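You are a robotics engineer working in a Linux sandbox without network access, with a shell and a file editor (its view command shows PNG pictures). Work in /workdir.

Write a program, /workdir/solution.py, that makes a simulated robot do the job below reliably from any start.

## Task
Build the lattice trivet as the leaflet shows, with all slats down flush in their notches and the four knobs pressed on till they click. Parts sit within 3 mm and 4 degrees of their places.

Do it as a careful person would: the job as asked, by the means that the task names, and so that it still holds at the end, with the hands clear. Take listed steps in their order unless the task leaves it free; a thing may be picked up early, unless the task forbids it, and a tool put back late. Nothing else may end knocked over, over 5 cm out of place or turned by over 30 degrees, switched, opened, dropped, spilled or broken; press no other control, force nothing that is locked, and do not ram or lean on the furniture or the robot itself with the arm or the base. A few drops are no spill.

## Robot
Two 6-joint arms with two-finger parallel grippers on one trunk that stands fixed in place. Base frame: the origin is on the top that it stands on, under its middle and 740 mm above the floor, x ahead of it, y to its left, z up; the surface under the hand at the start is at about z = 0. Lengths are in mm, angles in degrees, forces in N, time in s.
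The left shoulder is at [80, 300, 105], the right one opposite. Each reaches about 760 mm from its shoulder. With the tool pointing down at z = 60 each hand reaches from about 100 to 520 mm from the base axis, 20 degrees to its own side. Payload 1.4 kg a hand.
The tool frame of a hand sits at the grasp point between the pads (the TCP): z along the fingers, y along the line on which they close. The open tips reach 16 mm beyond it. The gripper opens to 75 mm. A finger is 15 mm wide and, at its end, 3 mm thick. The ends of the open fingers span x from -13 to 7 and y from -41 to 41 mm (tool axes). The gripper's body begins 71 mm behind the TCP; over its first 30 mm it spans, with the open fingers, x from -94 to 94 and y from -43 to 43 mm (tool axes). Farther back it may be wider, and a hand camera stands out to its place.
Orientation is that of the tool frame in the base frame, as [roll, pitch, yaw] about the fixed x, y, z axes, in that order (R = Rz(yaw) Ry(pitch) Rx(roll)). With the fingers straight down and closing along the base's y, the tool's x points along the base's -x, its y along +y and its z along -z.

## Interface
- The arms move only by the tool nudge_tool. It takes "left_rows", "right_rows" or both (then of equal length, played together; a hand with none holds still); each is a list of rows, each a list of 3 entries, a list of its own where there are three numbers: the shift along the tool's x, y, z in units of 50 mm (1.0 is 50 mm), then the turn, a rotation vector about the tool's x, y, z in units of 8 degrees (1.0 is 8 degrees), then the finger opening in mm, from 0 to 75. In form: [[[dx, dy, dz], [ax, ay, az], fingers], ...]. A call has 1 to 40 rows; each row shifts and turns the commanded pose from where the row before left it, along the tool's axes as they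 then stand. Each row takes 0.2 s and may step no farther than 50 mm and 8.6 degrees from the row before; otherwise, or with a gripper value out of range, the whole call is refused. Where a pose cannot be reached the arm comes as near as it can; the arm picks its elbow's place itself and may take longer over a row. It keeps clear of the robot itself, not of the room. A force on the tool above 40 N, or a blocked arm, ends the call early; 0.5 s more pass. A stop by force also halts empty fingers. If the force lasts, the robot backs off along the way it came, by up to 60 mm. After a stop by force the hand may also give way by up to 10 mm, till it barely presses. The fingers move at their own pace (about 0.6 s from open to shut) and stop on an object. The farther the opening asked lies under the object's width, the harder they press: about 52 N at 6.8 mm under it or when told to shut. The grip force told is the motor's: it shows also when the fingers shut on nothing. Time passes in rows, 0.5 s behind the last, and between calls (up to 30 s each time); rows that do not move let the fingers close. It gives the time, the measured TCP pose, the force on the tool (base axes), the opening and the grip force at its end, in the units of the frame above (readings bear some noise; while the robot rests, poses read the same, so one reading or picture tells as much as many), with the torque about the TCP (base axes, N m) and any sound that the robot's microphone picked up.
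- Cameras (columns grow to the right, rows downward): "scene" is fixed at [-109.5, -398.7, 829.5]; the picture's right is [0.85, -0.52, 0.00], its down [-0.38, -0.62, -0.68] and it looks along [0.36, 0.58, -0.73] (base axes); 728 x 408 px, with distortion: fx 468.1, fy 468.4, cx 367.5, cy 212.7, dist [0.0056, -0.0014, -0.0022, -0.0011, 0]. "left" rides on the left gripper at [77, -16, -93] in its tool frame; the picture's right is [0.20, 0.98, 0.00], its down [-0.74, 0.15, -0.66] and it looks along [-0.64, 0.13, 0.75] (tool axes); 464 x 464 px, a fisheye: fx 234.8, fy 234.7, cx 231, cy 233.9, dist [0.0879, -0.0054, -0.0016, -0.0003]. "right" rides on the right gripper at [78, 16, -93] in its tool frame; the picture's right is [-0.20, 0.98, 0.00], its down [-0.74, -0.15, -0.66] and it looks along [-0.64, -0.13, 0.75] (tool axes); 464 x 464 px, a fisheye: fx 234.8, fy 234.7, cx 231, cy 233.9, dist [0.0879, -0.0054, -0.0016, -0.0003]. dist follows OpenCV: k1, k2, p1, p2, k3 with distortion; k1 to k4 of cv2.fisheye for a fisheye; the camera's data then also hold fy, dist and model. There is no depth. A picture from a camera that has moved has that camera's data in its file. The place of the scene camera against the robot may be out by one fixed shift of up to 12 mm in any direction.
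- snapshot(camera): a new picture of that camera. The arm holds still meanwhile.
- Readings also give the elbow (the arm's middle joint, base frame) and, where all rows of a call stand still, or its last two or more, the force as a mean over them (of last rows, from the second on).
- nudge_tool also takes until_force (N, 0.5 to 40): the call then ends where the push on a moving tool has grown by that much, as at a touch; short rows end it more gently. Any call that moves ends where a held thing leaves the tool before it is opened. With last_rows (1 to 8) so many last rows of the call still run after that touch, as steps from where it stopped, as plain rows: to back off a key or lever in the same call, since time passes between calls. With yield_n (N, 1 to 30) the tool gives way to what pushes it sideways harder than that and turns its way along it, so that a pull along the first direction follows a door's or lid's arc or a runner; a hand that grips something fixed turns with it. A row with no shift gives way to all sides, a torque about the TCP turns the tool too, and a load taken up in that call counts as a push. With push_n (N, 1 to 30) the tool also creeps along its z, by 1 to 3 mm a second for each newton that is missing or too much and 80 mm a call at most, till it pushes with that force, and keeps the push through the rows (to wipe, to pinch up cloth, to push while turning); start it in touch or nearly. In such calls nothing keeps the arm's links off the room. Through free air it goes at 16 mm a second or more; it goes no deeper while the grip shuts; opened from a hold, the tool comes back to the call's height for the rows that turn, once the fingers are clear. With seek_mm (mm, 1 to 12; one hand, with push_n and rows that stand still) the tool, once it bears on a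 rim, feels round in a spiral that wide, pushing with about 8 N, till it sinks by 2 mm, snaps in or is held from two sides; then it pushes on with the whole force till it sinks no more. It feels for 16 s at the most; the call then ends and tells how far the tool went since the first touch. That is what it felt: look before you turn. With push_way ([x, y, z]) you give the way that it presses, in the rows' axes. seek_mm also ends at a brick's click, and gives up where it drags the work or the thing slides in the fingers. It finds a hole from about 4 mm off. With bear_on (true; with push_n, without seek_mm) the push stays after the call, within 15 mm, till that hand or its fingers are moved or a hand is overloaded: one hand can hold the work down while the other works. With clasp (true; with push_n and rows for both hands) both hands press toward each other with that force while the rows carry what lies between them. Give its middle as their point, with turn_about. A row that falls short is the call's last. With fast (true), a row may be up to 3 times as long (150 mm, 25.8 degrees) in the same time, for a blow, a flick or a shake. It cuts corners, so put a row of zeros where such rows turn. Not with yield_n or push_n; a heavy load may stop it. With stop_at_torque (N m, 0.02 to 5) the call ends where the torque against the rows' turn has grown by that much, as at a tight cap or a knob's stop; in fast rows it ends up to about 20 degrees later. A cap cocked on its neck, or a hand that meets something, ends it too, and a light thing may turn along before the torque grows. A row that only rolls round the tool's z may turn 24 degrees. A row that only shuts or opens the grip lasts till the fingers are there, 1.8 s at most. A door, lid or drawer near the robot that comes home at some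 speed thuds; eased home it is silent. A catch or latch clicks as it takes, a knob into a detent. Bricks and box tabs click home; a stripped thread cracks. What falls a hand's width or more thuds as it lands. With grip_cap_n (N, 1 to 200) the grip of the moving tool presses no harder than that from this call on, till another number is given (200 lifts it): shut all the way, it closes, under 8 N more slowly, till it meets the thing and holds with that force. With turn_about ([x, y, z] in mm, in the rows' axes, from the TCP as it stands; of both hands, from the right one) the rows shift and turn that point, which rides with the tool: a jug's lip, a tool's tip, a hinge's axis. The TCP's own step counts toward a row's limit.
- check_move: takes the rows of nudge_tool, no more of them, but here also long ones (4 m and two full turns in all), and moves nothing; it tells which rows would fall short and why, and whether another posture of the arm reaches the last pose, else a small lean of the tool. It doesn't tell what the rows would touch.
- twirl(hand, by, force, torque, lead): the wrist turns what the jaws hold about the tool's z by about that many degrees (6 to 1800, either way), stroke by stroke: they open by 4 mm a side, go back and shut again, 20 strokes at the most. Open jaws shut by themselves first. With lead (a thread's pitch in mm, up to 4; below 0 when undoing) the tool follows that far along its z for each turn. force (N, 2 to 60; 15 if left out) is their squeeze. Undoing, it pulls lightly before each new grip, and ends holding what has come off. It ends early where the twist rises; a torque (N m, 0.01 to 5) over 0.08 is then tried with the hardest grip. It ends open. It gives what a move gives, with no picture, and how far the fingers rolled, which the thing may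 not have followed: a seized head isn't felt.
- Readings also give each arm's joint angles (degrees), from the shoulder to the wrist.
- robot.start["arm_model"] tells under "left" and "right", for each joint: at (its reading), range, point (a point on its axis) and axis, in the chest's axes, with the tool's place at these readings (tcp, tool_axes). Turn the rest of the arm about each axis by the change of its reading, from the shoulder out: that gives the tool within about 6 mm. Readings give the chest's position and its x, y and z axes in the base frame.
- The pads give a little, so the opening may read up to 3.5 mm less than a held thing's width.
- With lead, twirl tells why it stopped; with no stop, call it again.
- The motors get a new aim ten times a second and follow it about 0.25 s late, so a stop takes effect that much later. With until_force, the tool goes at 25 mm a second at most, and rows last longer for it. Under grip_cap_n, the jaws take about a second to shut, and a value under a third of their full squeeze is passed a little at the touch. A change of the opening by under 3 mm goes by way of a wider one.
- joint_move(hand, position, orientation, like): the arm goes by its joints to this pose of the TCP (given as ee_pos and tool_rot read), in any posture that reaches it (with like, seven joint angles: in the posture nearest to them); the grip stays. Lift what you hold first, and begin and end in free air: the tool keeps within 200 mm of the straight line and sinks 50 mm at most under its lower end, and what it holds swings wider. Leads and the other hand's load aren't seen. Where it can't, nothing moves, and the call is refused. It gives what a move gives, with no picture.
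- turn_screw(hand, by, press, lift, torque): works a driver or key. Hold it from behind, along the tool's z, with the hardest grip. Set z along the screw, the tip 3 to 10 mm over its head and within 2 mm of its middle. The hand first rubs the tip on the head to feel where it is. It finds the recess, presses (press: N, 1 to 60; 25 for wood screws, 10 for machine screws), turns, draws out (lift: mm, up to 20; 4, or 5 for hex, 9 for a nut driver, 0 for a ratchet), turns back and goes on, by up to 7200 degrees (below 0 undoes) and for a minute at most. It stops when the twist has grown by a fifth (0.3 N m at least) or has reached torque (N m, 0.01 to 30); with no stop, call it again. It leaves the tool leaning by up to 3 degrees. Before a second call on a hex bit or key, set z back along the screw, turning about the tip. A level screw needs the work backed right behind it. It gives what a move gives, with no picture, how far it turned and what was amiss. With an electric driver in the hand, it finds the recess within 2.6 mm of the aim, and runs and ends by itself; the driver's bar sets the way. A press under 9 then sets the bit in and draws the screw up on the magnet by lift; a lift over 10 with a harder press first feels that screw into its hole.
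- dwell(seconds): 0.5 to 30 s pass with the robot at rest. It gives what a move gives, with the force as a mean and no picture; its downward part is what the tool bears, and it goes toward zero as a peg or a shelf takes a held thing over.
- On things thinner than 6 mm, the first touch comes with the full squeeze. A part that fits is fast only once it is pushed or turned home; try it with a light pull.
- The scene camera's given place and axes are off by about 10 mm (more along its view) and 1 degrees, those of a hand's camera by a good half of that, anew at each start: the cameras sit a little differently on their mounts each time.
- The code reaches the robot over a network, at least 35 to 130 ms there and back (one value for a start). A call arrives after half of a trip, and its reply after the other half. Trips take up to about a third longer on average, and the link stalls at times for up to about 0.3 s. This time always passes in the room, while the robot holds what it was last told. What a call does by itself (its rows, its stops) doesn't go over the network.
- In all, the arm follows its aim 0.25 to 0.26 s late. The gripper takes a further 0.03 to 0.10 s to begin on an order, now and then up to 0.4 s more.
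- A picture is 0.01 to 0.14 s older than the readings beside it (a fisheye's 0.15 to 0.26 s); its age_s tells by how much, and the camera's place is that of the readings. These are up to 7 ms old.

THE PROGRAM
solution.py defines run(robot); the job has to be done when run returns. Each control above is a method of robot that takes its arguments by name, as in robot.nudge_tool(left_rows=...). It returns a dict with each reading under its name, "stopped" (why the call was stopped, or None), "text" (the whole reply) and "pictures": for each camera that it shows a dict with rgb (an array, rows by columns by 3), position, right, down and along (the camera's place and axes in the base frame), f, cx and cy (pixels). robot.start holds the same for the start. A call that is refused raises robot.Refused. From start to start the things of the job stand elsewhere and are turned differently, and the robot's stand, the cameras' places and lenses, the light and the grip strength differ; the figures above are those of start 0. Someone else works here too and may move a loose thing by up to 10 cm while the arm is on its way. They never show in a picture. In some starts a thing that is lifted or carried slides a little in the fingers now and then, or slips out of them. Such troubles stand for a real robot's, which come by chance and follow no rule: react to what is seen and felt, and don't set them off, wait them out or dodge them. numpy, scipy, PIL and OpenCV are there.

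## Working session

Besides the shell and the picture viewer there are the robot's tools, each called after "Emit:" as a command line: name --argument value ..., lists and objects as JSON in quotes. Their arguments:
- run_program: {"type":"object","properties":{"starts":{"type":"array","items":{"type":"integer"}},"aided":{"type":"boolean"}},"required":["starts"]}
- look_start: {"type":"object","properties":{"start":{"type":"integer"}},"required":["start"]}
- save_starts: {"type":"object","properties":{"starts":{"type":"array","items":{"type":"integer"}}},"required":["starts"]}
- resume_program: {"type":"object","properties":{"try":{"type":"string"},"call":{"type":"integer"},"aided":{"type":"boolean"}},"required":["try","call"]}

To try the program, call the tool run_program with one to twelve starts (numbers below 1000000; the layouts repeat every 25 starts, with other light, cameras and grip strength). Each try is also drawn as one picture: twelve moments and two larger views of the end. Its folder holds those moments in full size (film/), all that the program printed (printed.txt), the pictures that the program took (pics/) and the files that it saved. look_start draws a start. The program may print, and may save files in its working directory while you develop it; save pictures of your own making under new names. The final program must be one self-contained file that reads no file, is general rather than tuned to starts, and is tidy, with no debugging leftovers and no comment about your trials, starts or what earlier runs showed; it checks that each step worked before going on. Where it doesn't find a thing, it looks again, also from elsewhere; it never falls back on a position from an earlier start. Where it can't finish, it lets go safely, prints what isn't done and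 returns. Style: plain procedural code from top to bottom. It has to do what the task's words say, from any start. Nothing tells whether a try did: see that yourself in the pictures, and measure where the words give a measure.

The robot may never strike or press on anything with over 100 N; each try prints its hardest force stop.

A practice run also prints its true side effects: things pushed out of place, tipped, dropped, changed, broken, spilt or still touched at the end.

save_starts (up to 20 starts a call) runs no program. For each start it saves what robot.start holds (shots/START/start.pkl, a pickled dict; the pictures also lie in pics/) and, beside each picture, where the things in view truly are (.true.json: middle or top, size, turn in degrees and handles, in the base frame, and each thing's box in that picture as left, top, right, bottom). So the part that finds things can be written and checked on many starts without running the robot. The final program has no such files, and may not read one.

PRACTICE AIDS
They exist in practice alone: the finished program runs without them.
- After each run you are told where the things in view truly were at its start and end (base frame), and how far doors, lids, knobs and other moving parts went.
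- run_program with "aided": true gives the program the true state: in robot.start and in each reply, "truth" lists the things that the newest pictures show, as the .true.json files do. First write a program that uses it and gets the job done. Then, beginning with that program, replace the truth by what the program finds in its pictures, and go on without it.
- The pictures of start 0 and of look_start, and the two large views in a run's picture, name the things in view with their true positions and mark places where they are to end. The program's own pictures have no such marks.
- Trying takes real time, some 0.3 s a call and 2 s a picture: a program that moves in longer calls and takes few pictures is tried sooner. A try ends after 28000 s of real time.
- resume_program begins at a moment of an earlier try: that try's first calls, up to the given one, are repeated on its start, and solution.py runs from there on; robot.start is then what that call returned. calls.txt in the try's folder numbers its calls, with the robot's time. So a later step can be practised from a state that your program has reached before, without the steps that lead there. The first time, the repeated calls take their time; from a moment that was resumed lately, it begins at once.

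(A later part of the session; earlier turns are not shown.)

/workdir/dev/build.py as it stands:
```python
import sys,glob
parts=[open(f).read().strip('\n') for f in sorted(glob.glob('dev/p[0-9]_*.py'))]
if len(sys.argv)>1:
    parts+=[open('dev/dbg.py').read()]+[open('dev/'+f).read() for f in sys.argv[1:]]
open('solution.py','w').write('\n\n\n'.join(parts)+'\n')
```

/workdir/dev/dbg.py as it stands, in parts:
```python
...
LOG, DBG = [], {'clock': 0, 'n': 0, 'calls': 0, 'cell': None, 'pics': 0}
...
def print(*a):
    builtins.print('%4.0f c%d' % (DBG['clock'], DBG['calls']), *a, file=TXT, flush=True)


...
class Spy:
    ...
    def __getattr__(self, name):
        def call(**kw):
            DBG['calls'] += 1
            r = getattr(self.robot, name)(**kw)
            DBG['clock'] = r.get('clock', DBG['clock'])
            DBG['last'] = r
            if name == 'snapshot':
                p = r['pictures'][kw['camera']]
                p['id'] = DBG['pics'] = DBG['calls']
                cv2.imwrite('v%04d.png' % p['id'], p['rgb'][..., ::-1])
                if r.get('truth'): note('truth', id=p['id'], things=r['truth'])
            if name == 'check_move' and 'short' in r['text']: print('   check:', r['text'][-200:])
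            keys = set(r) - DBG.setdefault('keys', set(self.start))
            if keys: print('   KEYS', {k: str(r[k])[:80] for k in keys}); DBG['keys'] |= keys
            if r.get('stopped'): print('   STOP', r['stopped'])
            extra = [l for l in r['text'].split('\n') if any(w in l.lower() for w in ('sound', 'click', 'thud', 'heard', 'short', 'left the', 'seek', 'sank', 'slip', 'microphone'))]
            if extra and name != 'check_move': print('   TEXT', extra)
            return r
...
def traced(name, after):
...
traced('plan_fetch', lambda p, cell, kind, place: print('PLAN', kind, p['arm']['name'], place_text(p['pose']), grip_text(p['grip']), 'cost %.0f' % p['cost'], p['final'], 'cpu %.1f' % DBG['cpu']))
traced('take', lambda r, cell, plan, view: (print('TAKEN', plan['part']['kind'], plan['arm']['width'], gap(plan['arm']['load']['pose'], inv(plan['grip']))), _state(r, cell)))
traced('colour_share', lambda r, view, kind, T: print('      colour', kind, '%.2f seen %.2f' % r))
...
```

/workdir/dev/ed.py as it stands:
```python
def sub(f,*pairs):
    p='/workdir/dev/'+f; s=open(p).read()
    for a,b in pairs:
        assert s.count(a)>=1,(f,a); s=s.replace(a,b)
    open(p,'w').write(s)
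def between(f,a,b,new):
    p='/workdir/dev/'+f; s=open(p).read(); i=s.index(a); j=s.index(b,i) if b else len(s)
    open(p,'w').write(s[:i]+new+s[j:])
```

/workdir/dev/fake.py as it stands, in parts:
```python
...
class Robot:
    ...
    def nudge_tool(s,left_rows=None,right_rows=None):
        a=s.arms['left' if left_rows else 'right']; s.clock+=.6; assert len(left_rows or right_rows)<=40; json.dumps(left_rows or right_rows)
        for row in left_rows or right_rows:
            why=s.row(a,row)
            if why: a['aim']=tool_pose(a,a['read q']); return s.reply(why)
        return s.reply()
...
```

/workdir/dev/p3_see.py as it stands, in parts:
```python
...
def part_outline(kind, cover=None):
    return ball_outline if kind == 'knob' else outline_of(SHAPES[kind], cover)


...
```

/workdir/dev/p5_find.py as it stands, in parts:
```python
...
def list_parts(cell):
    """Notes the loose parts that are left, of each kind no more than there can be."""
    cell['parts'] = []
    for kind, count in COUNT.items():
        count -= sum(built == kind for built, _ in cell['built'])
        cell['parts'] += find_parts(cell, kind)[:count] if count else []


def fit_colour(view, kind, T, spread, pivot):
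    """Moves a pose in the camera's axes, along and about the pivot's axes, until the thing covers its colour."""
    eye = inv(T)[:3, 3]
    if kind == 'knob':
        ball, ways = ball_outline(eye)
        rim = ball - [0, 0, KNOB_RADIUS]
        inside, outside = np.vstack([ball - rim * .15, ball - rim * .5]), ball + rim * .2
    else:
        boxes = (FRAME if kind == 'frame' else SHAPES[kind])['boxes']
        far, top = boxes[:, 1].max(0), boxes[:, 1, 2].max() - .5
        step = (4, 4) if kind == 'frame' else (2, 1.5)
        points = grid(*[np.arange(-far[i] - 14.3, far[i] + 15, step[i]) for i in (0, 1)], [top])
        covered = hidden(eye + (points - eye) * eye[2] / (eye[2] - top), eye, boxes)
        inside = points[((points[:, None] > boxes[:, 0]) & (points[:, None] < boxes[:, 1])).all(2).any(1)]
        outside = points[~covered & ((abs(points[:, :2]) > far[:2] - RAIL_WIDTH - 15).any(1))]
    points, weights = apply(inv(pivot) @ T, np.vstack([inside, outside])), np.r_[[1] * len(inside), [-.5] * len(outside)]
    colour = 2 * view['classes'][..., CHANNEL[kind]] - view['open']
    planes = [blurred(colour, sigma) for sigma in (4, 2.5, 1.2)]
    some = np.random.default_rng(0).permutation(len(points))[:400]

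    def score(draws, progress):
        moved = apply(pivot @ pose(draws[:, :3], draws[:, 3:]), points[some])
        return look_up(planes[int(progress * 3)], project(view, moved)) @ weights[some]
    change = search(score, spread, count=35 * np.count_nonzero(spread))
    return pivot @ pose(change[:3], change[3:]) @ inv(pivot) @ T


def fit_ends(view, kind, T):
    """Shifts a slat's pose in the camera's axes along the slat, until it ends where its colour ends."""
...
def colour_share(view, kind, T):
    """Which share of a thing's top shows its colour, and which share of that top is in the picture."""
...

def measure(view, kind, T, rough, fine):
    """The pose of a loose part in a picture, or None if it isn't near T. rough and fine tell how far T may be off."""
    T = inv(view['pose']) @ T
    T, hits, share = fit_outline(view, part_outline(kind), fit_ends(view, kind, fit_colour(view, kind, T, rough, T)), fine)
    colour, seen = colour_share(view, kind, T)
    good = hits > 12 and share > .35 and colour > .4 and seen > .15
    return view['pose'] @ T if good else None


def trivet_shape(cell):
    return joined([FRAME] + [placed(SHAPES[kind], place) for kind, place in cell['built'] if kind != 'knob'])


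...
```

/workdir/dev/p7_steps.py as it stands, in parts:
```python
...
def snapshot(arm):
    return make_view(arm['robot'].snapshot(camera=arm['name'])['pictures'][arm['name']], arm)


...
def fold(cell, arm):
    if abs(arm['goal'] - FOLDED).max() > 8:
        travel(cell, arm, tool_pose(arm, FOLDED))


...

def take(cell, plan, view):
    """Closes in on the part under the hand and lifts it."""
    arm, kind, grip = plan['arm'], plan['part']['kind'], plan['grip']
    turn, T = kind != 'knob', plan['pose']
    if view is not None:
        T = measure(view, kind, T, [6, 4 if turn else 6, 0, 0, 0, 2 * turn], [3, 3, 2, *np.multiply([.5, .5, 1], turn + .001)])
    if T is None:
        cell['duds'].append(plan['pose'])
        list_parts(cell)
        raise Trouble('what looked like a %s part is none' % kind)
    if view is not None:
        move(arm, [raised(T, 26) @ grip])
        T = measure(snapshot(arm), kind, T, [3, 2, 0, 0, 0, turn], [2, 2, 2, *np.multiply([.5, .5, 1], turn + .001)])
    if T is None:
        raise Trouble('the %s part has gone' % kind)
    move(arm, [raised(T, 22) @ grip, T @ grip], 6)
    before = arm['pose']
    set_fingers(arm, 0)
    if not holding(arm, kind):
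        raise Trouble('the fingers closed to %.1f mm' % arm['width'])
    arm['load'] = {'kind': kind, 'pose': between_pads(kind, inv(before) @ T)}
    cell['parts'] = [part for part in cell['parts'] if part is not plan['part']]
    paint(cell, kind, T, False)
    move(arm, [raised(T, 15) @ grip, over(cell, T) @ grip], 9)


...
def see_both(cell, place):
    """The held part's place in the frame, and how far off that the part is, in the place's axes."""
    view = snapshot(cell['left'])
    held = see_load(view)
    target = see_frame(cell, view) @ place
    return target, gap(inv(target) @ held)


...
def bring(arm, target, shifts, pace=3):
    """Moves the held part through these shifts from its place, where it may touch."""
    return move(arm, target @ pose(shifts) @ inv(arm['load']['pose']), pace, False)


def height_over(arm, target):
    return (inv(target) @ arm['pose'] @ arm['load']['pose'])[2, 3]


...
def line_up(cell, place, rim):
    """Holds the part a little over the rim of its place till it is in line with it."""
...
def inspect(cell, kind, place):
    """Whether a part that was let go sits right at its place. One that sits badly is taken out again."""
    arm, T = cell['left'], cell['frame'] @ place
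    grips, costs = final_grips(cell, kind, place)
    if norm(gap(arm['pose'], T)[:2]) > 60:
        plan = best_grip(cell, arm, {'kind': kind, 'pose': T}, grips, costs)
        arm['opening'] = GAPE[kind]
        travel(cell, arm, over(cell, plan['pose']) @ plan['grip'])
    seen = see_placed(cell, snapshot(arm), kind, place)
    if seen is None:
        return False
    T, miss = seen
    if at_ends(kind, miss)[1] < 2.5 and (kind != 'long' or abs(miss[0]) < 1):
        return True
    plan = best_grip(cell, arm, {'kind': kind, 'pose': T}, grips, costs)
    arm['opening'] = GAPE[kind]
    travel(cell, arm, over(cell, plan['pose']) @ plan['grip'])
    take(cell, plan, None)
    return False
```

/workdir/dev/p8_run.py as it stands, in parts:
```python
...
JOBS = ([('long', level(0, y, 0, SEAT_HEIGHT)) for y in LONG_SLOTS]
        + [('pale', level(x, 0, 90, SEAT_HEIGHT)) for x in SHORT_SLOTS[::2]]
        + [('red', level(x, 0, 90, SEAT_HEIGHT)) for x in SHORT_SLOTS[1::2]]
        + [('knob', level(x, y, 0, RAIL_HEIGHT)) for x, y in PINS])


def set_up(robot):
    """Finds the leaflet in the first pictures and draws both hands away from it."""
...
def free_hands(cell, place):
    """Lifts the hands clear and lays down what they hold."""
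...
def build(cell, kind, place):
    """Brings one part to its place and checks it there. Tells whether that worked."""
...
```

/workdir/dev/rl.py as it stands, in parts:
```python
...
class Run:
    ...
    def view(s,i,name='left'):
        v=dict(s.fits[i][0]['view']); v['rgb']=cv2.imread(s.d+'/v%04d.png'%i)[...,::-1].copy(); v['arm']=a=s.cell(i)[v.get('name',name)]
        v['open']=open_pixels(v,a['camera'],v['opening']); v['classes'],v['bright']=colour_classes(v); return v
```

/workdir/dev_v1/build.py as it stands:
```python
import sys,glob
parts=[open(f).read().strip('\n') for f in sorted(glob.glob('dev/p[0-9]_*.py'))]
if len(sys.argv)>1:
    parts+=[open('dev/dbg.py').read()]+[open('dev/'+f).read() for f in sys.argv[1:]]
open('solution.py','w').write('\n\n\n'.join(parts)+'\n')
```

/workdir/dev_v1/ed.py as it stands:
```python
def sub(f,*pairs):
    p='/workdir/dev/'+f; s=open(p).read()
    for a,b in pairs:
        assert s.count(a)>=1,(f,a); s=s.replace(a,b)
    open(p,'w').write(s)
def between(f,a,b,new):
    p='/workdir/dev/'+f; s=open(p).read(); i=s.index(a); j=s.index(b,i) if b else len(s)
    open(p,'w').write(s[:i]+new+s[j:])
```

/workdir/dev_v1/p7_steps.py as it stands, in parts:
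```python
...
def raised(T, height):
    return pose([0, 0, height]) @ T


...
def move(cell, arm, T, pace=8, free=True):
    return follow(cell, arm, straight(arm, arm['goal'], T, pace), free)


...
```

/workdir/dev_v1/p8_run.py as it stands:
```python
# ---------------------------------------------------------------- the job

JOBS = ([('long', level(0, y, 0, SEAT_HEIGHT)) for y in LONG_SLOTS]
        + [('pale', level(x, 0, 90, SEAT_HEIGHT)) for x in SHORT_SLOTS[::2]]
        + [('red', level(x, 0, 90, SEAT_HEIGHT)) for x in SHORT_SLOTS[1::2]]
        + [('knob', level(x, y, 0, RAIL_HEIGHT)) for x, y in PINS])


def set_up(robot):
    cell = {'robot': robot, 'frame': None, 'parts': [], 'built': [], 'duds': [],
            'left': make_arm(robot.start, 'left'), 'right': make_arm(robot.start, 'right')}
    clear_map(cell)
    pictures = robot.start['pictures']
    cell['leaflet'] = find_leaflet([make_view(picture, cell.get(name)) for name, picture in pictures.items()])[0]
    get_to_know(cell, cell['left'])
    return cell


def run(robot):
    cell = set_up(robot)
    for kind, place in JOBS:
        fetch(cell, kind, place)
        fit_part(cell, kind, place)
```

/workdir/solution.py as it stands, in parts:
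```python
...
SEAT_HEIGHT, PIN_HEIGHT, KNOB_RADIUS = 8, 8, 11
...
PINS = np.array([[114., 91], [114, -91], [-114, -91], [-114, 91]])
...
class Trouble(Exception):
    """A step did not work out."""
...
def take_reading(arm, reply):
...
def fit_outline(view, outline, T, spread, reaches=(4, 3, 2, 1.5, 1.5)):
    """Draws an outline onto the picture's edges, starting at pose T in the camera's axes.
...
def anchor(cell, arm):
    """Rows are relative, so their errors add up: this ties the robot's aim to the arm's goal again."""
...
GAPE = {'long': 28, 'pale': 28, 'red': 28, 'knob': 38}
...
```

View /workdir/dev/a.png

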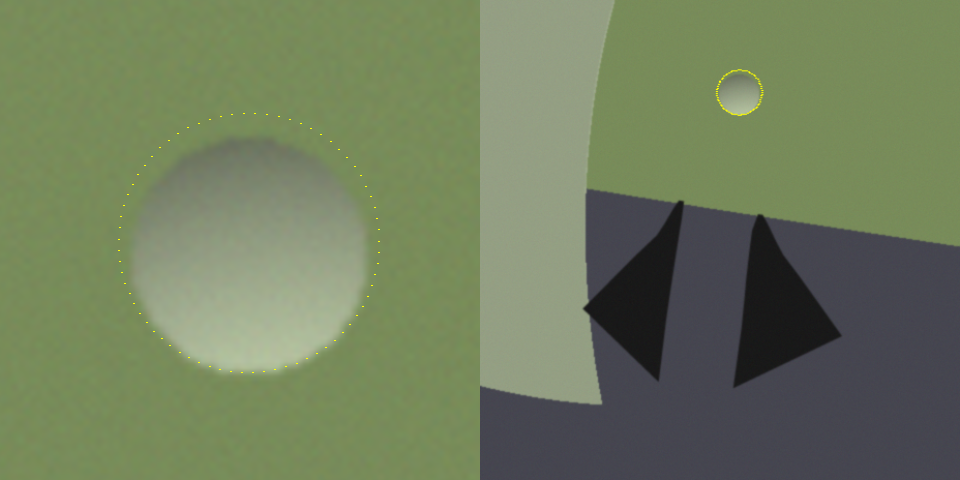

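```bash
cd /workdir; cat > /tmp/e.py <<'EOF'
exec(open('/workdir/dev/ed.py').read())
sub('p5_find.py',("np.vstack([ball - rim * .15, ball - rim * .5]), ball + rim * .2","np.vstack([ball - rim * .08, ball - rim * .4]), np.vstack([ball + rim * .08, ball + rim * .3])"))
between('p5_find.py',"def measure(","def trivet_shape",'''def measure(view, kind, T, doubt):
    """The pose of a loose part in a picture, or None if it isn't near T, which may be off by about doubt."""
    rough, fine = [doubt, doubt * .7, 0, 0, 0, doubt / 3], [3, 3, 2, .5, .5, 1]
    if kind == 'knob':
        rough, fine = [doubt, doubt, doubt / 2, 0, 0, 0], [3, 3, 2.5, .001, .001, .001]
    T = inv(view['pose']) @ T
    T, hits, share = fit_outline(view, part_outline(kind), fit_ends(view, kind, fit_colour(view, kind, T, rough, T)), fine)
    colour, seen = colour_share(view, kind, T)
    good = hits > 12 and share > .35 and colour > .4 and seen > .15
    return view['pose'] @ T if good else None


''')
between('p7_steps.py',"def take(","    before = arm['pose']",'''def take(cell, plan, view):
    """Closes in on the loose part under the hand and lifts it."""
    arm, kind = plan['arm'], plan['part']['kind']
    T = measure(view, kind, plan['pose'], 6)
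    if T is None:
        cell['duds'].append(plan['pose'])
        list_parts(cell)
        raise Trouble('what looked like a %s part is none' % kind)
    move(arm, [raised(T, 26) @ plan['grip']])
    T = measure(snapshot(arm), kind, T, 3)
    if T is None:
        raise Trouble('the %s part has gone' % kind)
    pick_up(cell, plan, T)


def pick_up(cell, plan, T):
    arm, kind, grip = plan['arm'], plan['part']['kind'], plan['grip']
    move(arm, [raised(T, 22) @ grip, T @ grip], 6)
''')
sub('p7_steps.py',("    take(cell, plan, None)\n","    pick_up(cell, plan, plan['pose'])\n"))
sub('dbg.py',("traced('take', lambda r, cell, plan, view:","traced('take', lambda *a: None)\ntraced('pick_up', lambda r, cell, plan, T:"),
("            DBG['calls'] += 1\n","            DBG['calls'] += 1\n            if DBG['clock'] > DBG.get('limit', 1500): raise RuntimeError('time is up')\n"))
EOF
python3 /tmp/e.py
cat > dev/x_all.py <<'EOF'
DBG['limit'] = 880
_plain_knob = fit_knob


def raw(arm, rows, **kw):
    r = arm['robot'].nudge_tool(left_rows=rows, **kw)
    take_reading(arm, r)
    print('   RAW', kw, r['text'].replace('\n', ' | '))
    return r


def fit_knob(cell, place):
    arm = cell['left']
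    DBG['knobs'] = DBG.get('knobs', 0) + 1
    for _ in range(3):
        target = line_up(cell, place, PIN_HEIGHT)
        bring(arm, target, [[0, 0, 0]], 2)
        h = height_over(arm, target)
        target, miss = see_both(cell, place)
        if DBG['knobs'] % 4 == 3:
            way = list(arm['pose'][:3, :3].T @ [0, 0, -1])
            raw(arm, [[[0, 0, 0], [0, 0, 0], 0]] * 3, push_n=25, seek_mm=3, push_way=way)
            see_both(cell, place)
            arm['opening'] = GAPE['knob']
            raw(arm, [[[0, 0, 0], [0, 0, 0], 38]] * 3)
            raw(arm, [[list(-np.array(way) * .2), [0, 0, 0], 38]] * 5)
            arm['goal'] = arm['q']
            anchor(arm)
            return
        if h < PIN_HEIGHT - 2 or _ == 1:
            for depth in (8, 16, 24, 32):
                reply = bring(arm, target, [[0, 0, -depth]], 3)
                h = height_over(arm, target)
                if 'click' in reply['text']:
                    print('   CLICK', reply['text'].replace('\n', ' | '))
                    break
            bring(arm, target, [[0, 0, h - 1]])
            see_both(cell, place)
            if 'click' in reply['text'] or h < 1:
                return
        bring(arm, target, [[0, 0, PIN_HEIGHT + 7]])
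    raise Trouble('the knob does not go onto its pin')


def main(robot):
    cell = set_up(robot)
    first = tuple(robot.start['left_ee_pos']) in KNOBS_FIRST
    for kind, place in (JOBS[9:] + JOBS[:9] if first else JOBS):
        build(cell, kind, place)
    with suppress(Trouble):
        free_hands(cell, place)
    with suppress(Trouble):
        fold(cell, cell['left'])
EOF
python3 - <<'EOF'
import pickle
k=[tuple(pickle.load(open('/workdir/shots/%d/start.pkl'%n,'rb'))['left_ee_pos']) for n in (3,7,13,20)]
open('/workdir/dev/x_all.py','a').write('\n\nKNOBS_FIRST = %r\n'%k); print(k)
EOF
sed -i 's/for _ in range(10):\n        try/XX/' dev/p8_run.py
export OMP_NUM_THREADS=1 OPENBLAS_NUM_THREADS=1; (JOBS='JOBS[9:]' python3 dev/fake.py 1 & JOBS='JOBS[:1]+JOBS[4:9]' python3 dev/fake.py 10 0 ms; wait); python3 dev/build.py x_all.py; python3 -c "import ast;ast.parse(open('solution.py').read())"
```

```text
[(188.3, 629.8, 111.6), (158.5, 539.2, 124.6), (398.0, 294.0, 129.3), (397.3, 294.4, 126.4)]
layout 1  done 4/13 clock 257 pics 38 cpu 66 | 
layout 10 ms done 6/13 clock 334 pics 60 cpu 88 |  132 c83 FAKE slide; 196 c126 FAKE moved pale;
```

```bash
cd /workdir; python3 - <<'EOF'
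exec(open('/workdir/dev/ed.py').read())
sub('p8_run.py',("    for _ in range(10):\n        try:","    for _ in range(ATTEMPTS):\n        try:"),("for x, y in PINS])\n","for x, y in PINS])\nATTEMPTS = 10\n"))
sub('x_all.py',("DBG['limit'] = 880\n","DBG['limit'], ATTEMPTS = 880, 3\n"))
EOF
python3 dev/build.py x_all.py; python3 -c "import ast;ast.parse(open('solution.py').read())"; grep -n ATTEMPTS solution.py
```

```text
1428:ATTEMPTS = 10
1461:    for _ in range(ATTEMPTS):
1635:DBG['limit'], ATTEMPTS = 880, 3
```

Emit:
run_program --starts '[0,1,2,3,5,7,8,10,13,20,21,23]' --aided true

```text
start 0: the program ran to its end; ended at 883 s after 438 calls; force stops 0; side effects: none; picture: runs/015_start0/film.png
truly, at the start (base frame, mm): trivet frame middle [246.0, 233.0, 18.0], turned -95.0 degrees; long slat middle [111.0, 503.0, 10.0], turned -90.0 degrees; long slat middle [175.0, 542.0, 10.0], turned -104.0 degrees; long slat middle [259.0, 546.0, 10.0], turned -80.0 degrees; long slat middle [313.0, 512.0, 10.0], turned -90.0 degrees; short slat middle [238.0, -76.0, 10.0], turned -3.0 degrees; short slat middle [272.0, 66.0, 10.0], turned 6.0 degrees; short slat middle [272.0, 12.0, 10.0], turned -1.0 degrees; short slat middle [272.0, -138.0, 10.0], turned -4.0 degrees; short slat middle [258.0, -28.0, 10.0], turned -5.0 degrees; corner knob middle [435.0, 531.0, 11.0], turned 125.0 degrees; corner knob middle [434.0, 429.0, 11.0], turned 57.0 degrees; corner knob middle [359.0, 482.0, 11.0], turned 67.0 degrees; corner knob middle [349.0, 429.0, 11.0], turned 111.0 degrees; tall glass middle [618.0, -279.0, 75.0], turned -70.0 degrees; leaflet middle [548.0, 110.0, 133.0], turned -80.0 degrees
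truly, at the end (base frame, mm): trivet frame middle [246.0, 232.0, 18.0], turned -95.0 degrees; long slat middle [264.0, 231.0, 18.0], turned 85.0 degrees; long slat middle [300.0, 227.0, 18.0], turned 85.0 degrees; long slat middle [228.0, 233.0, 18.0], turned 85.0 degrees; long slat middle [192.0, 237.0, 18.0], turned 85.0 degrees; short slat middle [252.0, 308.0, 18.0], turned -5.0 degrees; short slat middle [243.0, 194.0, 18.0], turned -5.0 degrees; short slat middle [239.0, 156.0, 18.0], turned -5.0 degrees; short slat middle [249.0, 270.0, 18.0], turned 175.0 degrees; short slat middle [246.0, 232.0, 18.0], turned -5.0 degrees; corner knob middle [343.0, 337.0, 42.0], turned -9.0 degrees; corner knob middle [162.0, 346.0, 46.0], turned 105.0 degrees; corner knob middle [157.0, 327.0, 38.0], turned -54.0 degrees; corner knob middle [137.0, 340.0, 11.0], turned -100.0 degrees; leaflet middle [548.0, 110.0, 133.0], turned -80.0 degrees

start 1: the program ran to its end; ended at 848 s after 453 calls; force stops 4, the hardest at 50 N; side effects: none; picture: runs/015_start1/film.png
truly, at the start (base frame, mm): trivet frame middle [322.0, 195.0, 18.0], turned -137.0 degrees; long slat middle [394.0, 498.0, 10.0], turned -157.0 degrees; long slat middle [508.0, 470.0, 10.0], turned -126.0 degrees; long slat middle [530.0, 378.0, 10.0], turned -132.0 degrees; long slat middle [600.0, 384.0, 10.0], turned -131.0 degrees; short slat middle [108.0, 6.0, 10.0], turned -43.0 degrees; short slat middle [219.0, 68.0, 10.0], turned -48.0 degrees; short slat middle [208.0, 34.0, 10.0], turned -45.0 degrees; short slat middle [170.0, -158.0, 10.0], turned -40.0 degrees; short slat middle [214.0, -39.0, 10.0], turned -52.0 degrees; corner knob middle [712.0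, 337.0, 11.0], turned 34.0 degrees; corner knob middle [613.0, 330.0, 11.0], turned 47.0 degrees; corner knob middle [583.0, 291.0, 11.0], turned 44.0 degrees; corner knob middle [548.0, 235.0, 11.0], turned 52.0 degrees; art brush middle [258.0, -416.0, 125.0], turned -20.0 degrees; art brush middle [261.0, -429.0, 126.0], turned -17.0 degrees
truly, at the end (base frame, mm): trivet frame middle [322.0, 195.0, 18.0], turned -137.0 degrees; long slat middle [358.0, 156.0, 18.0], turned -137.0 degrees; long slat middle [334.0, 182.0, 18.0], turned -137.0 degrees; long slat middle [310.0, 209.0, 18.0], turned -137.0 degrees; long slat middle [285.0, 235.0, 18.0], turned -137.0 degrees; short slat middle [378.0, 247.0, 18.0], turned -47.0 degrees; short slat middle [294.0, 170.0, 18.0], turned -47.0 degrees; short slat middle [322.0, 196.0, 18.0], turned -47.0 degrees; short slat middle [350.0, 221.0, 18.0], turned -47.0 degrees; short slat middle [266.0, 144.0, 18.0], turned -47.0 degrees; corner knob middle [712.0, 337.0, 11.0], turned 34.0 degrees; corner knob middle [613.0, 330.0, 11.0], turned 47.0 degrees; corner knob middle [468.0, 206.0, 39.0], turned 50.0 degrees; corner knob middle [194.0, 355.0, 11.0], turned -81.0 degrees; art brush middle [258.0, -416.0, 125.0], turned -20.0 degrees; art brush middle [261.0, -429.0, 126.0], turned -17.0 degrees

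start 2: the program ran to its end; ended at 884 s after 484 calls; force stops 0; side effects: none; picture: runs/015_start2/film.png
truly, at the start (base frame, mm): trivet frame middle [344.0, 180.0, 18.0], turned -132.0 degrees; long slat middle [398.0, 487.0, 10.0], turned -134.0 degrees; long slat middle [481.0, 457.0, 10.0], turned -121.0 degrees; long slat middle [521.0, 406.0, 10.0], turned -137.0 degrees; long slat middle [583.0, 384.0, 10.0], turned -137.0 degrees; short slat middle [140.0, -15.0, 10.0], turned -39.0 degrees; short slat middle [243.0, 56.0, 10.0], turned -43.0 degrees; short slat middle [212.0, 16.0, 10.0], turned -41.0 degrees; short slat middle [129.0, -105.0, 10.0], turned -60.0 degrees; short slat middle [177.0, 3.0, 10.0], turned -45.0 degrees; corner knob middle [683.0, 353.0, 11.0], turned 28.0 degrees; corner knob middle [672.0, 302.0, 11.0], turned 52.0 degrees; corner knob middle [612.0, 300.0, 11.0], turned 62.0 degrees; corner knob middle [528.0, 231.0, 11.0], turned 35.0 degrees; art brush middle [258.0, -416.0, 125.0], turned -20.0 degrees; art brush middle [261.0, -429.0, 126.0], turned -17.0 degrees
truly, at the end (base frame, mm): trivet frame middle [344.0, 181.0, 18.0], turned -132.0 degrees; long slat middle [304.0, 217.0, 18.0], turned -132.0 degrees; long slat middle [384.0, 145.0, 18.0], turned -132.0 degrees; long slat middle [357.0, 169.0, 18.0], turned -132.0 degrees; long slat middle [331.0, 193.0, 18.0], turned -132.0 degrees; short slat middle [395.0, 237.0, 18.0], turned -42.0 degrees; short slat middle [319.0, 152.0, 18.0], turned -42.0 degrees; short slat middle [344.0, 180.0, 18.0], turned -42.0 degrees; short slat middle [369.0, 209.0, 18.0], turned -42.0 degrees; short slat middle [293.0, 124.0, 18.0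], turned -42.0 degrees; corner knob middle [683.0, 353.0, 11.0], turned 28.0 degrees; corner knob middle [672.0, 302.0, 11.0], turned 52.0 degrees; corner knob middle [488.0, 322.0, 11.0], turned 43.0 degrees; corner knob middle [488.0, 205.0, 39.0], turned 29.0 degrees; art brush middle [258.0, -416.0, 125.0], turned -20.0 degrees; art brush middle [261.0, -429.0, 126.0], turned -17.0 degrees

start 3: the program ran to its end; ended at 887 s after 466 calls; force stops 1, the hardest at 40 N; side effects: tv short3 is still touched; picture: runs/015_start3/film.png
truly, at the start (base frame, mm): trivet frame middle [235.0, 223.0, 18.0], turned -87.0 degrees; long slat middle [140.0, 540.0, 10.0], turned -66.0 degrees; long slat middle [230.0, 521.0, 10.0], turned -85.0 degrees; long slat middle [278.0, 521.0, 10.0], turned -87.0 degrees; long slat middle [407.0, 467.0, 10.0], turned -86.0 degrees; short slat middle [241.0, -68.0, 10.0], turned 8.0 degrees; short slat middle [266.0, 54.0, 10.0], turned 1.0 degrees; short slat middle [256.0, 10.0, 10.0], turned 0.0 degrees; short slat middle [153.0, -129.0, 10.0], turned -1.0 degrees; short slat middle [280.0, -23.0, 10.0], turned -1.0 degrees; corner knob middle [449.0, 514.0, 11.0], turned 80.0 degrees; corner knob middle [332.0, 520.0, 11.0], turned 90.0 degrees; corner knob middle [454.0, 460.0, 11.0], turned 120.0 degrees; corner knob middle [359.0, 454.0, 11.0], turned 107.0 degrees; tall glass middle [618.0, -279.0, 75.0], turned -70.0 degrees; art brush middle [627.0, -261.0, 125.0], turned 25.0 degrees
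truly, at the end (base frame, mm): trivet frame middle [241.0, 220.0, 18.0], turned -86.0 degrees; long slat middle [295.0, 224.0, 18.0], turned 94.0 degrees; long slat middle [259.0, 222.0, 18.0], turned 94.0 degrees; long slat middle [223.0, 219.0, 18.0], turned 94.0 degrees; long slat middle [412.0, 470.0, 10.0], turned -85.0 degrees; short slat middle [241.0, -68.0, 10.0], turned 8.0 degrees; short slat middle [238.0, 258.0, 18.0], turned 4.0 degrees; short slat middle [236.0, 296.0, 18.0], turned 4.0 degrees; short slat middle [243.0, 183.0, 71.0], turned -177.0 degrees; short slat middle [246.0, 145.0, 18.0], turned 4.0 degrees; corner knob middle [340.0, 113.0, 39.0], turned 47.0 degrees; leaflet middle [586.0, 123.0, 133.0], turned -89.0 degrees

start 5: the program ran to its end; ended at 882 s after 422 calls; force stops 0; side effects: green table jar of brushes art brush1 on the floor; green table jar of brushes art brush2 on the floor; green table jar of brushes art brush3 on the floor; green table jar of brushes art brush4 on the floor; green table jar of brushes broken; green table jar of brushes art brush3 was pushed out of place; picture: runs/015_start5/film.png
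truly, at the start (base frame, mm): trivet frame middle [283.0, 131.0, 18.0], turned -81.0 degrees; long slat middle [146.0, 410.0, 10.0], turned -96.0 degrees; long slat middle [196.0, 429.0, 10.0], turned -86.0 degrees; long slat middle [270.0, 439.0, 10.0], turned -96.0 degrees; long slat middle [328.0, 423.0, 10.0], turned -89.0 degrees; short slat middle [269.0, -165.0, 10.0], turned 0.0 degrees; short slat middle [252.0, -40.0, 10.0], turned -5.0 degrees; short slat middle [270.0, -86.0, 10.0], turned 2.0 degrees; short slat middle [350.0, -249.0, 10.0], turned 1.0 degrees; short slat middle [230.0, -127.0, 10.0], turned 1.0 degrees; corner knob middle [469.0, 444.0, 11.0], turned 99.0 degrees; corner knob middle [431.0, 409.0, 11.0], turned 92.0 degrees; corner knob middle [366.0, 367.0, 11.0], turned 76.0 degrees; corner knob middle [366.0, 304.0, 11.0], turned 98.0 degrees; art brush middle [627.0, -361.0, 125.0], turned 25.0 degrees; tall glass middle [618.0, -379.0, 75.0], turned -70.0 degrees
truly, at the end (base frame, mm): trivet frame middle [283.0, 131.0, 18.0], turned -82.0 degrees; long slat middle [337.0, 139.0, 18.0], turned 98.0 degrees; long slat middle [301.0, 134.0, 18.0], turned 98.0 degrees; long slat middle [230.0, 123.0, 18.0], turned 98.0 degrees; long slat middle [266.0, 128.0, 18.0], turned 98.0 degrees; short slat middle [295.0, 56.0, 18.0], turned -172.0 degrees; short slat middle [278.0, 169.0, 18.0], turned 9.0 degrees; short slat middle [272.0, 206.0, 18.0], turned 8.0 degrees; short slat middle [289.0, 94.0, 18.0], turned 9.0 degrees; short slat middle [283.0, 131.0, 18.0], turned 9.0 degrees; corner knob middle [86.0, 60.0, 11.0], turned 176.0 degrees; corner knob middle [430.0, 58.0, 10.0], turned -72.0 degrees; corner knob middle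 [424.0, -50.0, 10.0], turned -164.0 degrees; corner knob middle [430.0, 82.0, 11.0], turned -99.0 degrees; leaflet middle [540.0, 119.0, 133.0], turned -92.0 degrees

start 7: the program ran to its end; ended at 882 s after 480 calls; force stops 0; side effects: tv short4 is still touched; picture: runs/015_start7/film.png
truly, at the start (base frame, mm): trivet frame middle [242.0, 227.0, 18.0], turned -80.0 degrees; long slat middle [72.0, 507.0, 10.0], turned -84.0 degrees; long slat middle [196.0, 507.0, 10.0], turned -108.0 degrees; long slat middle [278.0, 522.0, 10.0], turned -90.0 degrees; long slat middle [324.0, 517.0, 10.0], turned -88.0 degrees; short slat middle [281.0, -63.0, 10.0], turned -3.0 degrees; short slat middle [286.0, 60.0, 10.0], turned 2.0 degrees; short slat middle [286.0, 7.0, 10.0], turned 1.0 degrees; short slat middle [243.0, -157.0, 10.0], turned 35.0 degrees; short slat middle [273.0, -23.0, 10.0], turned 0.0 degrees; corner knob middle [373.0, 580.0, 11.0], turned 88.0 degrees; corner knob middle [366.0, 537.0, 11.0], turned 95.0 degrees; corner knob middle [368.0, 451.0, 11.0], turned 85.0 degrees; corner knob middle [367.0, 395.0, 11.0], turned 90.0 degrees; tall glass middle [618.0, -279.0, 75.0], turned -70.0 degrees; art brush middle [627.0, -261.0, 125.0], turned 25.0 degrees
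truly, at the end (base frame, mm): trivet frame middle [246.0, 226.0, 18.0], turned -78.0 degrees; long slat middle [72.0, 507.0, 10.0], turned -84.0 degrees; long slat middle [196.0, 507.0, 10.0], turned -108.0 degrees; long slat middle [298.0, 236.0, 18.0], turned 102.0 degrees; long slat middle [193.0, 215.0, 18.0], turned 102.0 degrees; short slat middle [281.0, -63.0, 10.0], turned -3.0 degrees; short slat middle [286.0, 60.0, 10.0], turned 2.0 degrees; short slat middle [230.0, 300.0, 18.0], turned 12.0 degrees; short slat middle [243.0, -157.0, 10.0], turned 35.0 degrees; short slat middle [273.0, -23.0, 57.0], turned 0.0 degrees; corner knob middle [232.0, 246.0, 10.0], turned -180.0 degrees; corner knob middle [98.0, 61.0, 10.0], turned 143.0 degrees; corner knob middle [277.0, 135.0, 10.0], turned -4.0 degrees; corner knob middle [246.0, 215.0, 11.0], turned -55.0 degrees

start 8: the program ran to its end; ended at 898 s after 459 calls; force stops 0; side effects: tv knob3 is still touched; picture: runs/015_start8/film.png
truly, at the start (base frame, mm): trivet frame middle [254.0, 177.0, 18.0], turned -96.0 degrees; long slat middle [177.0, 462.0, 10.0], turned -99.0 degrees; long slat middle [237.0, 465.0, 10.0], turned -89.0 degrees; long slat middle [280.0, 475.0, 10.0], turned -87.0 degrees; long slat middle [326.0, 471.0, 10.0], turned -88.0 degrees; short slat middle [276.0, -112.0, 10.0], turned -6.0 degrees; short slat middle [208.0, 12.0, 10.0], turned -4.0 degrees; short slat middle [264.0, -30.0, 10.0], turned -3.0 degrees; short slat middle [265.0, -194.0, 10.0], turned -4.0 degrees; short slat middle [273.0, -73.0, 10.0], turned 0.0 degrees; corner knob middle [380.0, 504.0, 11.0], turned 86.0 degrees; corner knob middle [415.0, 380.0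, 11.0], turned 114.0 degrees; corner knob middle [390.0, 424.0, 11.0], turned 90.0 degrees; corner knob middle [409.0, 311.0, 11.0], turned 125.0 degrees; tall glass middle [618.0, -329.0, 75.0], turned -70.0 degrees
truly, at the end (base frame, mm): trivet frame middle [254.0, 177.0, 18.0], turned -96.0 degrees; long slat middle [200.0, 183.0, 18.0], turned 84.0 degrees; long slat middle [307.0, 171.0, 18.0], turned 84.0 degrees; long slat middle [272.0, 175.0, 18.0], turned 84.0 degrees; long slat middle [236.0, 179.0, 18.0], turned 84.0 degrees; short slat middle [262.0, 252.0, 18.0], turned -6.0 degrees; short slat middle [250.0, 139.0, 18.0], turned -6.0 degrees; short slat middle [246.0, 101.0, 18.0], turned -6.0 degrees; short slat middle [258.0, 215.0, 18.0], turned 174.0 degrees; short slat middle [254.0, 177.0, 18.0], turned -6.0 degrees; corner knob middle [75.0, 214.0, 10.0], turned 65.0 degrees; corner knob middle [415.0, 380.0, 11.0], turned 114.0 degrees; corner knob middle [136.0, 253.0, 10.0], turned 65.0 degrees; corner knob middle [349.0, 279.0, 47.0], turned 44.0 degrees; leaflet middle [557.0, 255.0, 133.0], turned -88.0 degrees; art brush middle [627.0, -311.0, 125.0], turned 25.0 degrees

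start 10: the program ran to its end; ended at 882 s after 448 calls; force stops 0; side effects: tv knob3 is still touched; picture: runs/015_start10/film.png
truly, at the start (base frame, mm): trivet frame middle [235.0, 132.0, 18.0], turned -80.0 degrees; long slat middle [151.0, 432.0, 10.0], turned -91.0 degrees; long slat middle [217.0, 448.0, 10.0], turned -84.0 degrees; long slat middle [264.0, 429.0, 10.0], turned -87.0 degrees; long slat middle [307.0, 441.0, 10.0], turned -93.0 degrees; short slat middle [385.0, -178.0, 10.0], turned -3.0 degrees; short slat middle [225.0, -37.0, 10.0], turned -3.0 degrees; short slat middle [265.0, -79.0, 10.0], turned 3.0 degrees; short slat middle [300.0, -224.0, 10.0], turned 0.0 degrees; short slat middle [309.0, -125.0, 10.0], turned -2.0 degrees; corner knob middle [352.0, 495.0, 11.0], turned 119.0 degrees; corner knob middle [355.0, 410.0, 11.0], turned 106.0 degrees; corner knob middle [363.0, 355.0, 11.0], turned 90.0 degrees; corner knob middle [351.0, 313.0, 11.0], turned 87.0 degrees; art brush middle [627.0, -361.0, 125.0], turned 25.0 degrees; tall glass middle [618.0, -379.0, 75.0], turned -70.0 degrees
truly, at the end (base frame, mm): trivet frame middle [234.0, 132.0, 18.0], turned -80.0 degrees; long slat middle [288.0, 141.0, 18.0], turned 100.0 degrees; long slat middle [252.0, 135.0, 18.0], turned 100.0 degrees; long slat middle [181.0, 123.0, 18.0], turned 100.0 degrees; long slat middle [217.0, 129.0, 18.0], turned 100.0 degrees; short slat middle [247.0, 57.0, 18.0], turned 10.0 degrees; short slat middle [228.0, 169.0, 18.0], turned 10.0 degrees; short slat middle [222.0, 207.0, 18.0], turned 10.0 degrees; short slat middle [241.0, 94.0, 18.0], turned -170.0 degrees; short slat middle [235.0,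 132.0, 18.0], turned 9.0 degrees; corner knob middle [132.0, 35.0, 10.0], turned -96.0 degrees; corner knob middle [162.0, 17.0, 38.0], turned -97.0 degrees; corner knob middle [363.0, 355.0, 11.0], turned 90.0 degrees; corner knob middle [310.0, 260.0, 47.0], turned 137.0 degrees; leaflet middle [533.0, 201.0, 133.0], turned -78.0 degrees

start 13: the program ran to its end; ended at 881 s after 472 calls; force stops 0; side effects: none; picture: runs/015_start13/film.png
truly, at the start (base frame, mm): trivet frame middle [335.0, 194.0, 18.0], turned -127.0 degrees; long slat middle [457.0, 491.0, 10.0], turned -104.0 degrees; long slat middle [531.0, 416.0, 10.0], turned -135.0 degrees; long slat middle [549.0, 384.0, 10.0], turned -136.0 degrees; long slat middle [612.0, 381.0, 10.0], turned -139.0 degrees; short slat middle [103.0, 10.0, 10.0], turned -46.0 degrees; short slat middle [237.0, 53.0, 10.0], turned -43.0 degrees; short slat middle [223.0, 15.0, 10.0], turned -44.0 degrees; short slat middle [149.0, -149.0, 10.0], turned -73.0 degrees; short slat middle [190.0, -23.0, 10.0], turned -45.0 degrees; corner knob middle [728.0, 277.0, 11.0], turned 59.0 degrees; corner knob middle [642.0, 297.0, 11.0], turned 52.0 degrees; corner knob middle [646.0, 217.0, 11.0], turned 12.0 degrees; corner knob middle [546.0, 162.0, 11.0], turned 31.0 degrees; art brush middle [258.0, -416.0, 125.0], turned -20.0 degrees; art brush middle [261.0, -429.0, 126.0], turned -17.0 degrees
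truly, at the end (base frame, mm): trivet frame middle [342.0, 187.0, 18.0], turned -126.0 degrees; long slat middle [328.0, 198.0, 18.0], turned -126.0 degrees; long slat middle [357.0, 177.0, 18.0], turned -126.0 degrees; long slat middle [299.0, 219.0, 18.0], turned -126.0 degrees; long slat middle [612.0, 381.0, 10.0], turned -139.0 degrees; short slat middle [387.0, 249.0, 18.0], turned -36.0 degrees; short slat middle [237.0, 53.0, 10.0], turned -43.0 degrees; short slat middle [223.0, 15.0, 10.0], turned -44.0 degrees; short slat middle [149.0, -149.0, 10.0], turned -73.0 degrees; short slat middle [297.0, 126.0, 18.0], turned -36.0 degrees; corner knob middle [386.0, 155.0, 11.0], turned 47.0 degrees; corner knob middle [373.0, 230.0, 10.0], turned -1.0 degrees; corner knob middle [483.0, 225.0, 39.0], turned 49.0 degrees; corner knob middle [336.0, 333.0, 39.0], turned -16.0 degrees; art brush middle [258.0, -416.0, 125.0], turned -20.0 degrees; art brush middle [261.0, -429.0, 126.0], turned -17.0 degrees

start 20: the program ran to its end; ended at 881 s after 426 calls; force stops 0; side effects: tv short1 is still touched; picture: runs/015_start20/film.png
truly, at the start (base frame, mm): trivet frame middle [387.0, 161.0, 18.0], turned -135.0 degrees; long slat middle [325.0, 434.0, 10.0], turned -107.0 degrees; long slat middle [411.0, 380.0, 10.0], turned -138.0 degrees; long slat middle [527.0, 420.0, 10.0], turned -135.0 degrees; long slat middle [670.0, 280.0, 10.0], turned -135.0 degrees; short slat middle [123.0, -7.0, 10.0], turned -53.0 degrees; short slat middle [159.0, 140.0, 10.0], turned -47.0 degrees; short slat middle [228.0, 15.0, 10.0], turned -49.0 degrees; short slat middle [160.0, -129.0, 10.0], turned -43.0 degrees; short slat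 middle [179.0, -2.0, 10.0], turned -45.0 degrees; corner knob middle [716.0, 241.0, 11.0], turned 58.0 degrees; corner knob middle [643.0, 168.0, 11.0], turned 66.0 degrees; corner knob middle [601.0, 145.0, 11.0], turned 51.0 degrees; corner knob middle [568.0, 278.0, 11.0], turned 56.0 degrees; art brush middle [258.0, -416.0, 125.0], turned -20.0 degrees; art brush middle [261.0, -429.0, 126.0], turned -17.0 degrees
truly, at the end (base frame, mm): trivet frame middle [387.0, 160.0, 18.0], turned -135.0 degrees; long slat middle [400.0, 148.0, 18.0], turned -135.0 degrees; long slat middle [425.0, 122.0, 18.0], turned -135.0 degrees; long slat middle [374.0, 173.0, 18.0], turned -135.0 degrees; long slat middle [349.0, 199.0, 18.0], turned -135.0 degrees; short slat middle [441.0, 215.0, 18.0], turned -45.0 degrees; short slat middle [361.0, 133.0, 49.0], turned -45.0 degrees; short slat middle [333.0, 107.0, 18.0], turned -45.0 degrees; short slat middle [160.0, -129.0, 10.0], turned -43.0 degrees; short slat middle [387.0, 161.0, 18.0], turned -45.0 degrees; corner knob middle [490.0, 342.0, 11.0], turned 23.0 degrees; corner knob middle [204.0, 176.0, 10.0], turned 163.0 degrees; corner knob middle [328.0, 26.0, 10.0], turned 103.0 degrees; corner knob middle [403.0, 305.0, 39.0], turned 24.0 degrees; leaflet middle [484.0, -102.0, 133.0], turned -131.0 degrees; art brush middle [258.0, -416.0, 125.0], turned -20.0 degrees

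start 21: the program ran to its end; ended at 880 s after 455 calls; force stops 0; side effects: none; picture: runs/015_start21/film.png
truly, at the start (base frame, mm): trivet frame middle [296.0, 124.0, 18.0], turned -92.0 degrees; long slat middle [149.0, 314.0, 10.0], turned -87.0 degrees; long slat middle [210.0, 448.0, 10.0], turned -98.0 degrees; long slat middle [271.0, 403.0, 10.0], turned -95.0 degrees; long slat middle [328.0, 397.0, 10.0], turned -91.0 degrees; short slat middle [253.0, -165.0, 10.0], turned 1.0 degrees; short slat middle [307.0, -34.0, 10.0], turned -4.0 degrees; short slat middle [291.0, -80.0, 10.0], turned 5.0 degrees; short slat middle [229.0, -236.0, 10.0], turned -22.0 degrees; short slat middle [244.0, -128.0, 10.0], turned -1.0 degrees; corner knob middle [415.0, 478.0, 11.0], turned 115.0 degrees; corner knob middle [399.0, 416.0, 11.0], turned 78.0 degrees; corner knob middle [401.0, 342.0, 11.0], turned 77.0 degrees; corner knob middle [394.0, 295.0, 11.0], turned 77.0 degrees; leaflet middle [540.0, 188.0, 133.0], turned -89.0 degrees; art brush middle [627.0, -361.0, 125.0], turned 25.0 degrees
truly, at the end (base frame, mm): trivet frame middle [230.0, 127.0, 18.0], turned -107.0 degrees; long slat middle [255.0, 343.0, 10.0], turned -165.0 degrees; long slat middle [282.0, 111.0, 18.0], turned 73.0 degrees; long slat middle [248.0, 121.0, 18.0], turned 73.0 degrees; long slat middle [213.0, 131.0, 18.0], turned 73.0 degrees; short slat middle [214.0, -132.0, 11.0], turned -39.0 degrees; short slat middle [213.0, -165.0, 10.0], turned -40.0 degrees; corner knob middle [415.0, 478.0, 11.0], turned 115.0 degrees; corner knob middle [439.0, 360.0, 11.0], turned 85.0 degrees; corner knob middle [401.0, 342.0, 11.0], turned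 77.0 degrees; corner knob middle [394.0, 295.0, 11.0], turned 77.0 degrees; masking tape middle [620.0, 640.0, 13.0], turned -120.0 degrees; leaflet middle [372.0, -217.0, 35.0], turned -60.0 degrees

start 23: the program ran to its end; ended at 882 s after 448 calls; force stops 0; side effects: tv knob3 is still touched; picture: runs/015_start23/film.png
truly, at the start (base frame, mm): trivet frame middle [327.0, 196.0, 18.0], turned -140.0 degrees; long slat middle [477.0, 452.0, 10.0], turned -131.0 degrees; long slat middle [507.0, 408.0, 10.0], turned -138.0 degrees; long slat middle [581.0, 409.0, 10.0], turned -135.0 degrees; long slat middle [622.0, 269.0, 10.0], turned -133.0 degrees; short slat middle [185.0, -58.0, 10.0], turned -42.0 degrees; short slat middle [204.0, 84.0, 10.0], turned -47.0 degrees; short slat middle [208.0, 34.0, 10.0], turned -45.0 degrees; short slat middle [146.0, -136.0, 10.0], turned -28.0 degrees; short slat middle [141.0, 36.0, 10.0], turned -45.0 degrees; corner knob middle [659.0, 366.0, 11.0], turned 62.0 degrees; corner knob middle [497.0, 269.0, 11.0], turned 14.0 degrees; corner knob middle [577.0, 339.0, 11.0], turned 18.0 degrees; corner knob middle [552.0, 291.0, 11.0], turned 33.0 degrees; art brush middle [258.0, -416.0, 125.0], turned -20.0 degrees; art brush middle [261.0, -429.0, 126.0], turned -17.0 degrees
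truly, at the end (base frame, mm): trivet frame middle [327.0, 196.0, 18.0], turned -140.0 degrees; long slat middle [362.0, 154.0, 18.0], turned -140.0 degrees; long slat middle [339.0, 182.0, 18.0], turned -140.0 degrees; long slat middle [316.0, 210.0, 18.0], turned -140.0 degrees; long slat middle [254.0, 333.0, 10.0], turned -140.0 degrees; short slat middle [185.0, -58.0, 10.0], turned -42.0 degrees; short slat middle [298.0, 172.0, 18.0], turned -50.0 degrees; short slat middle [327.0, 196.0, 18.0], turned -50.0 degrees; short slat middle [357.0, 220.0, 18.0], turned -50.0 degrees; short slat middle [386.0, 244.0, 18.0], turned -50.0 degrees; corner knob middle [659.0, 367.0, 11.0], turned 64.0 degrees; corner knob middle [258.0, 18.0, 11.0], turned 120.0 degrees; corner knob middle [577.0, 339.0, 11.0], turned 18.0 degrees; corner knob middle [297.0, 53.0, 45.0], turned -10.0 degrees; art brush middle [258.0, -416.0, 125.0], turned -20.0 degrees; art brush middle [261.0, -429.0, 126.0], turned -17.0 degrees
```

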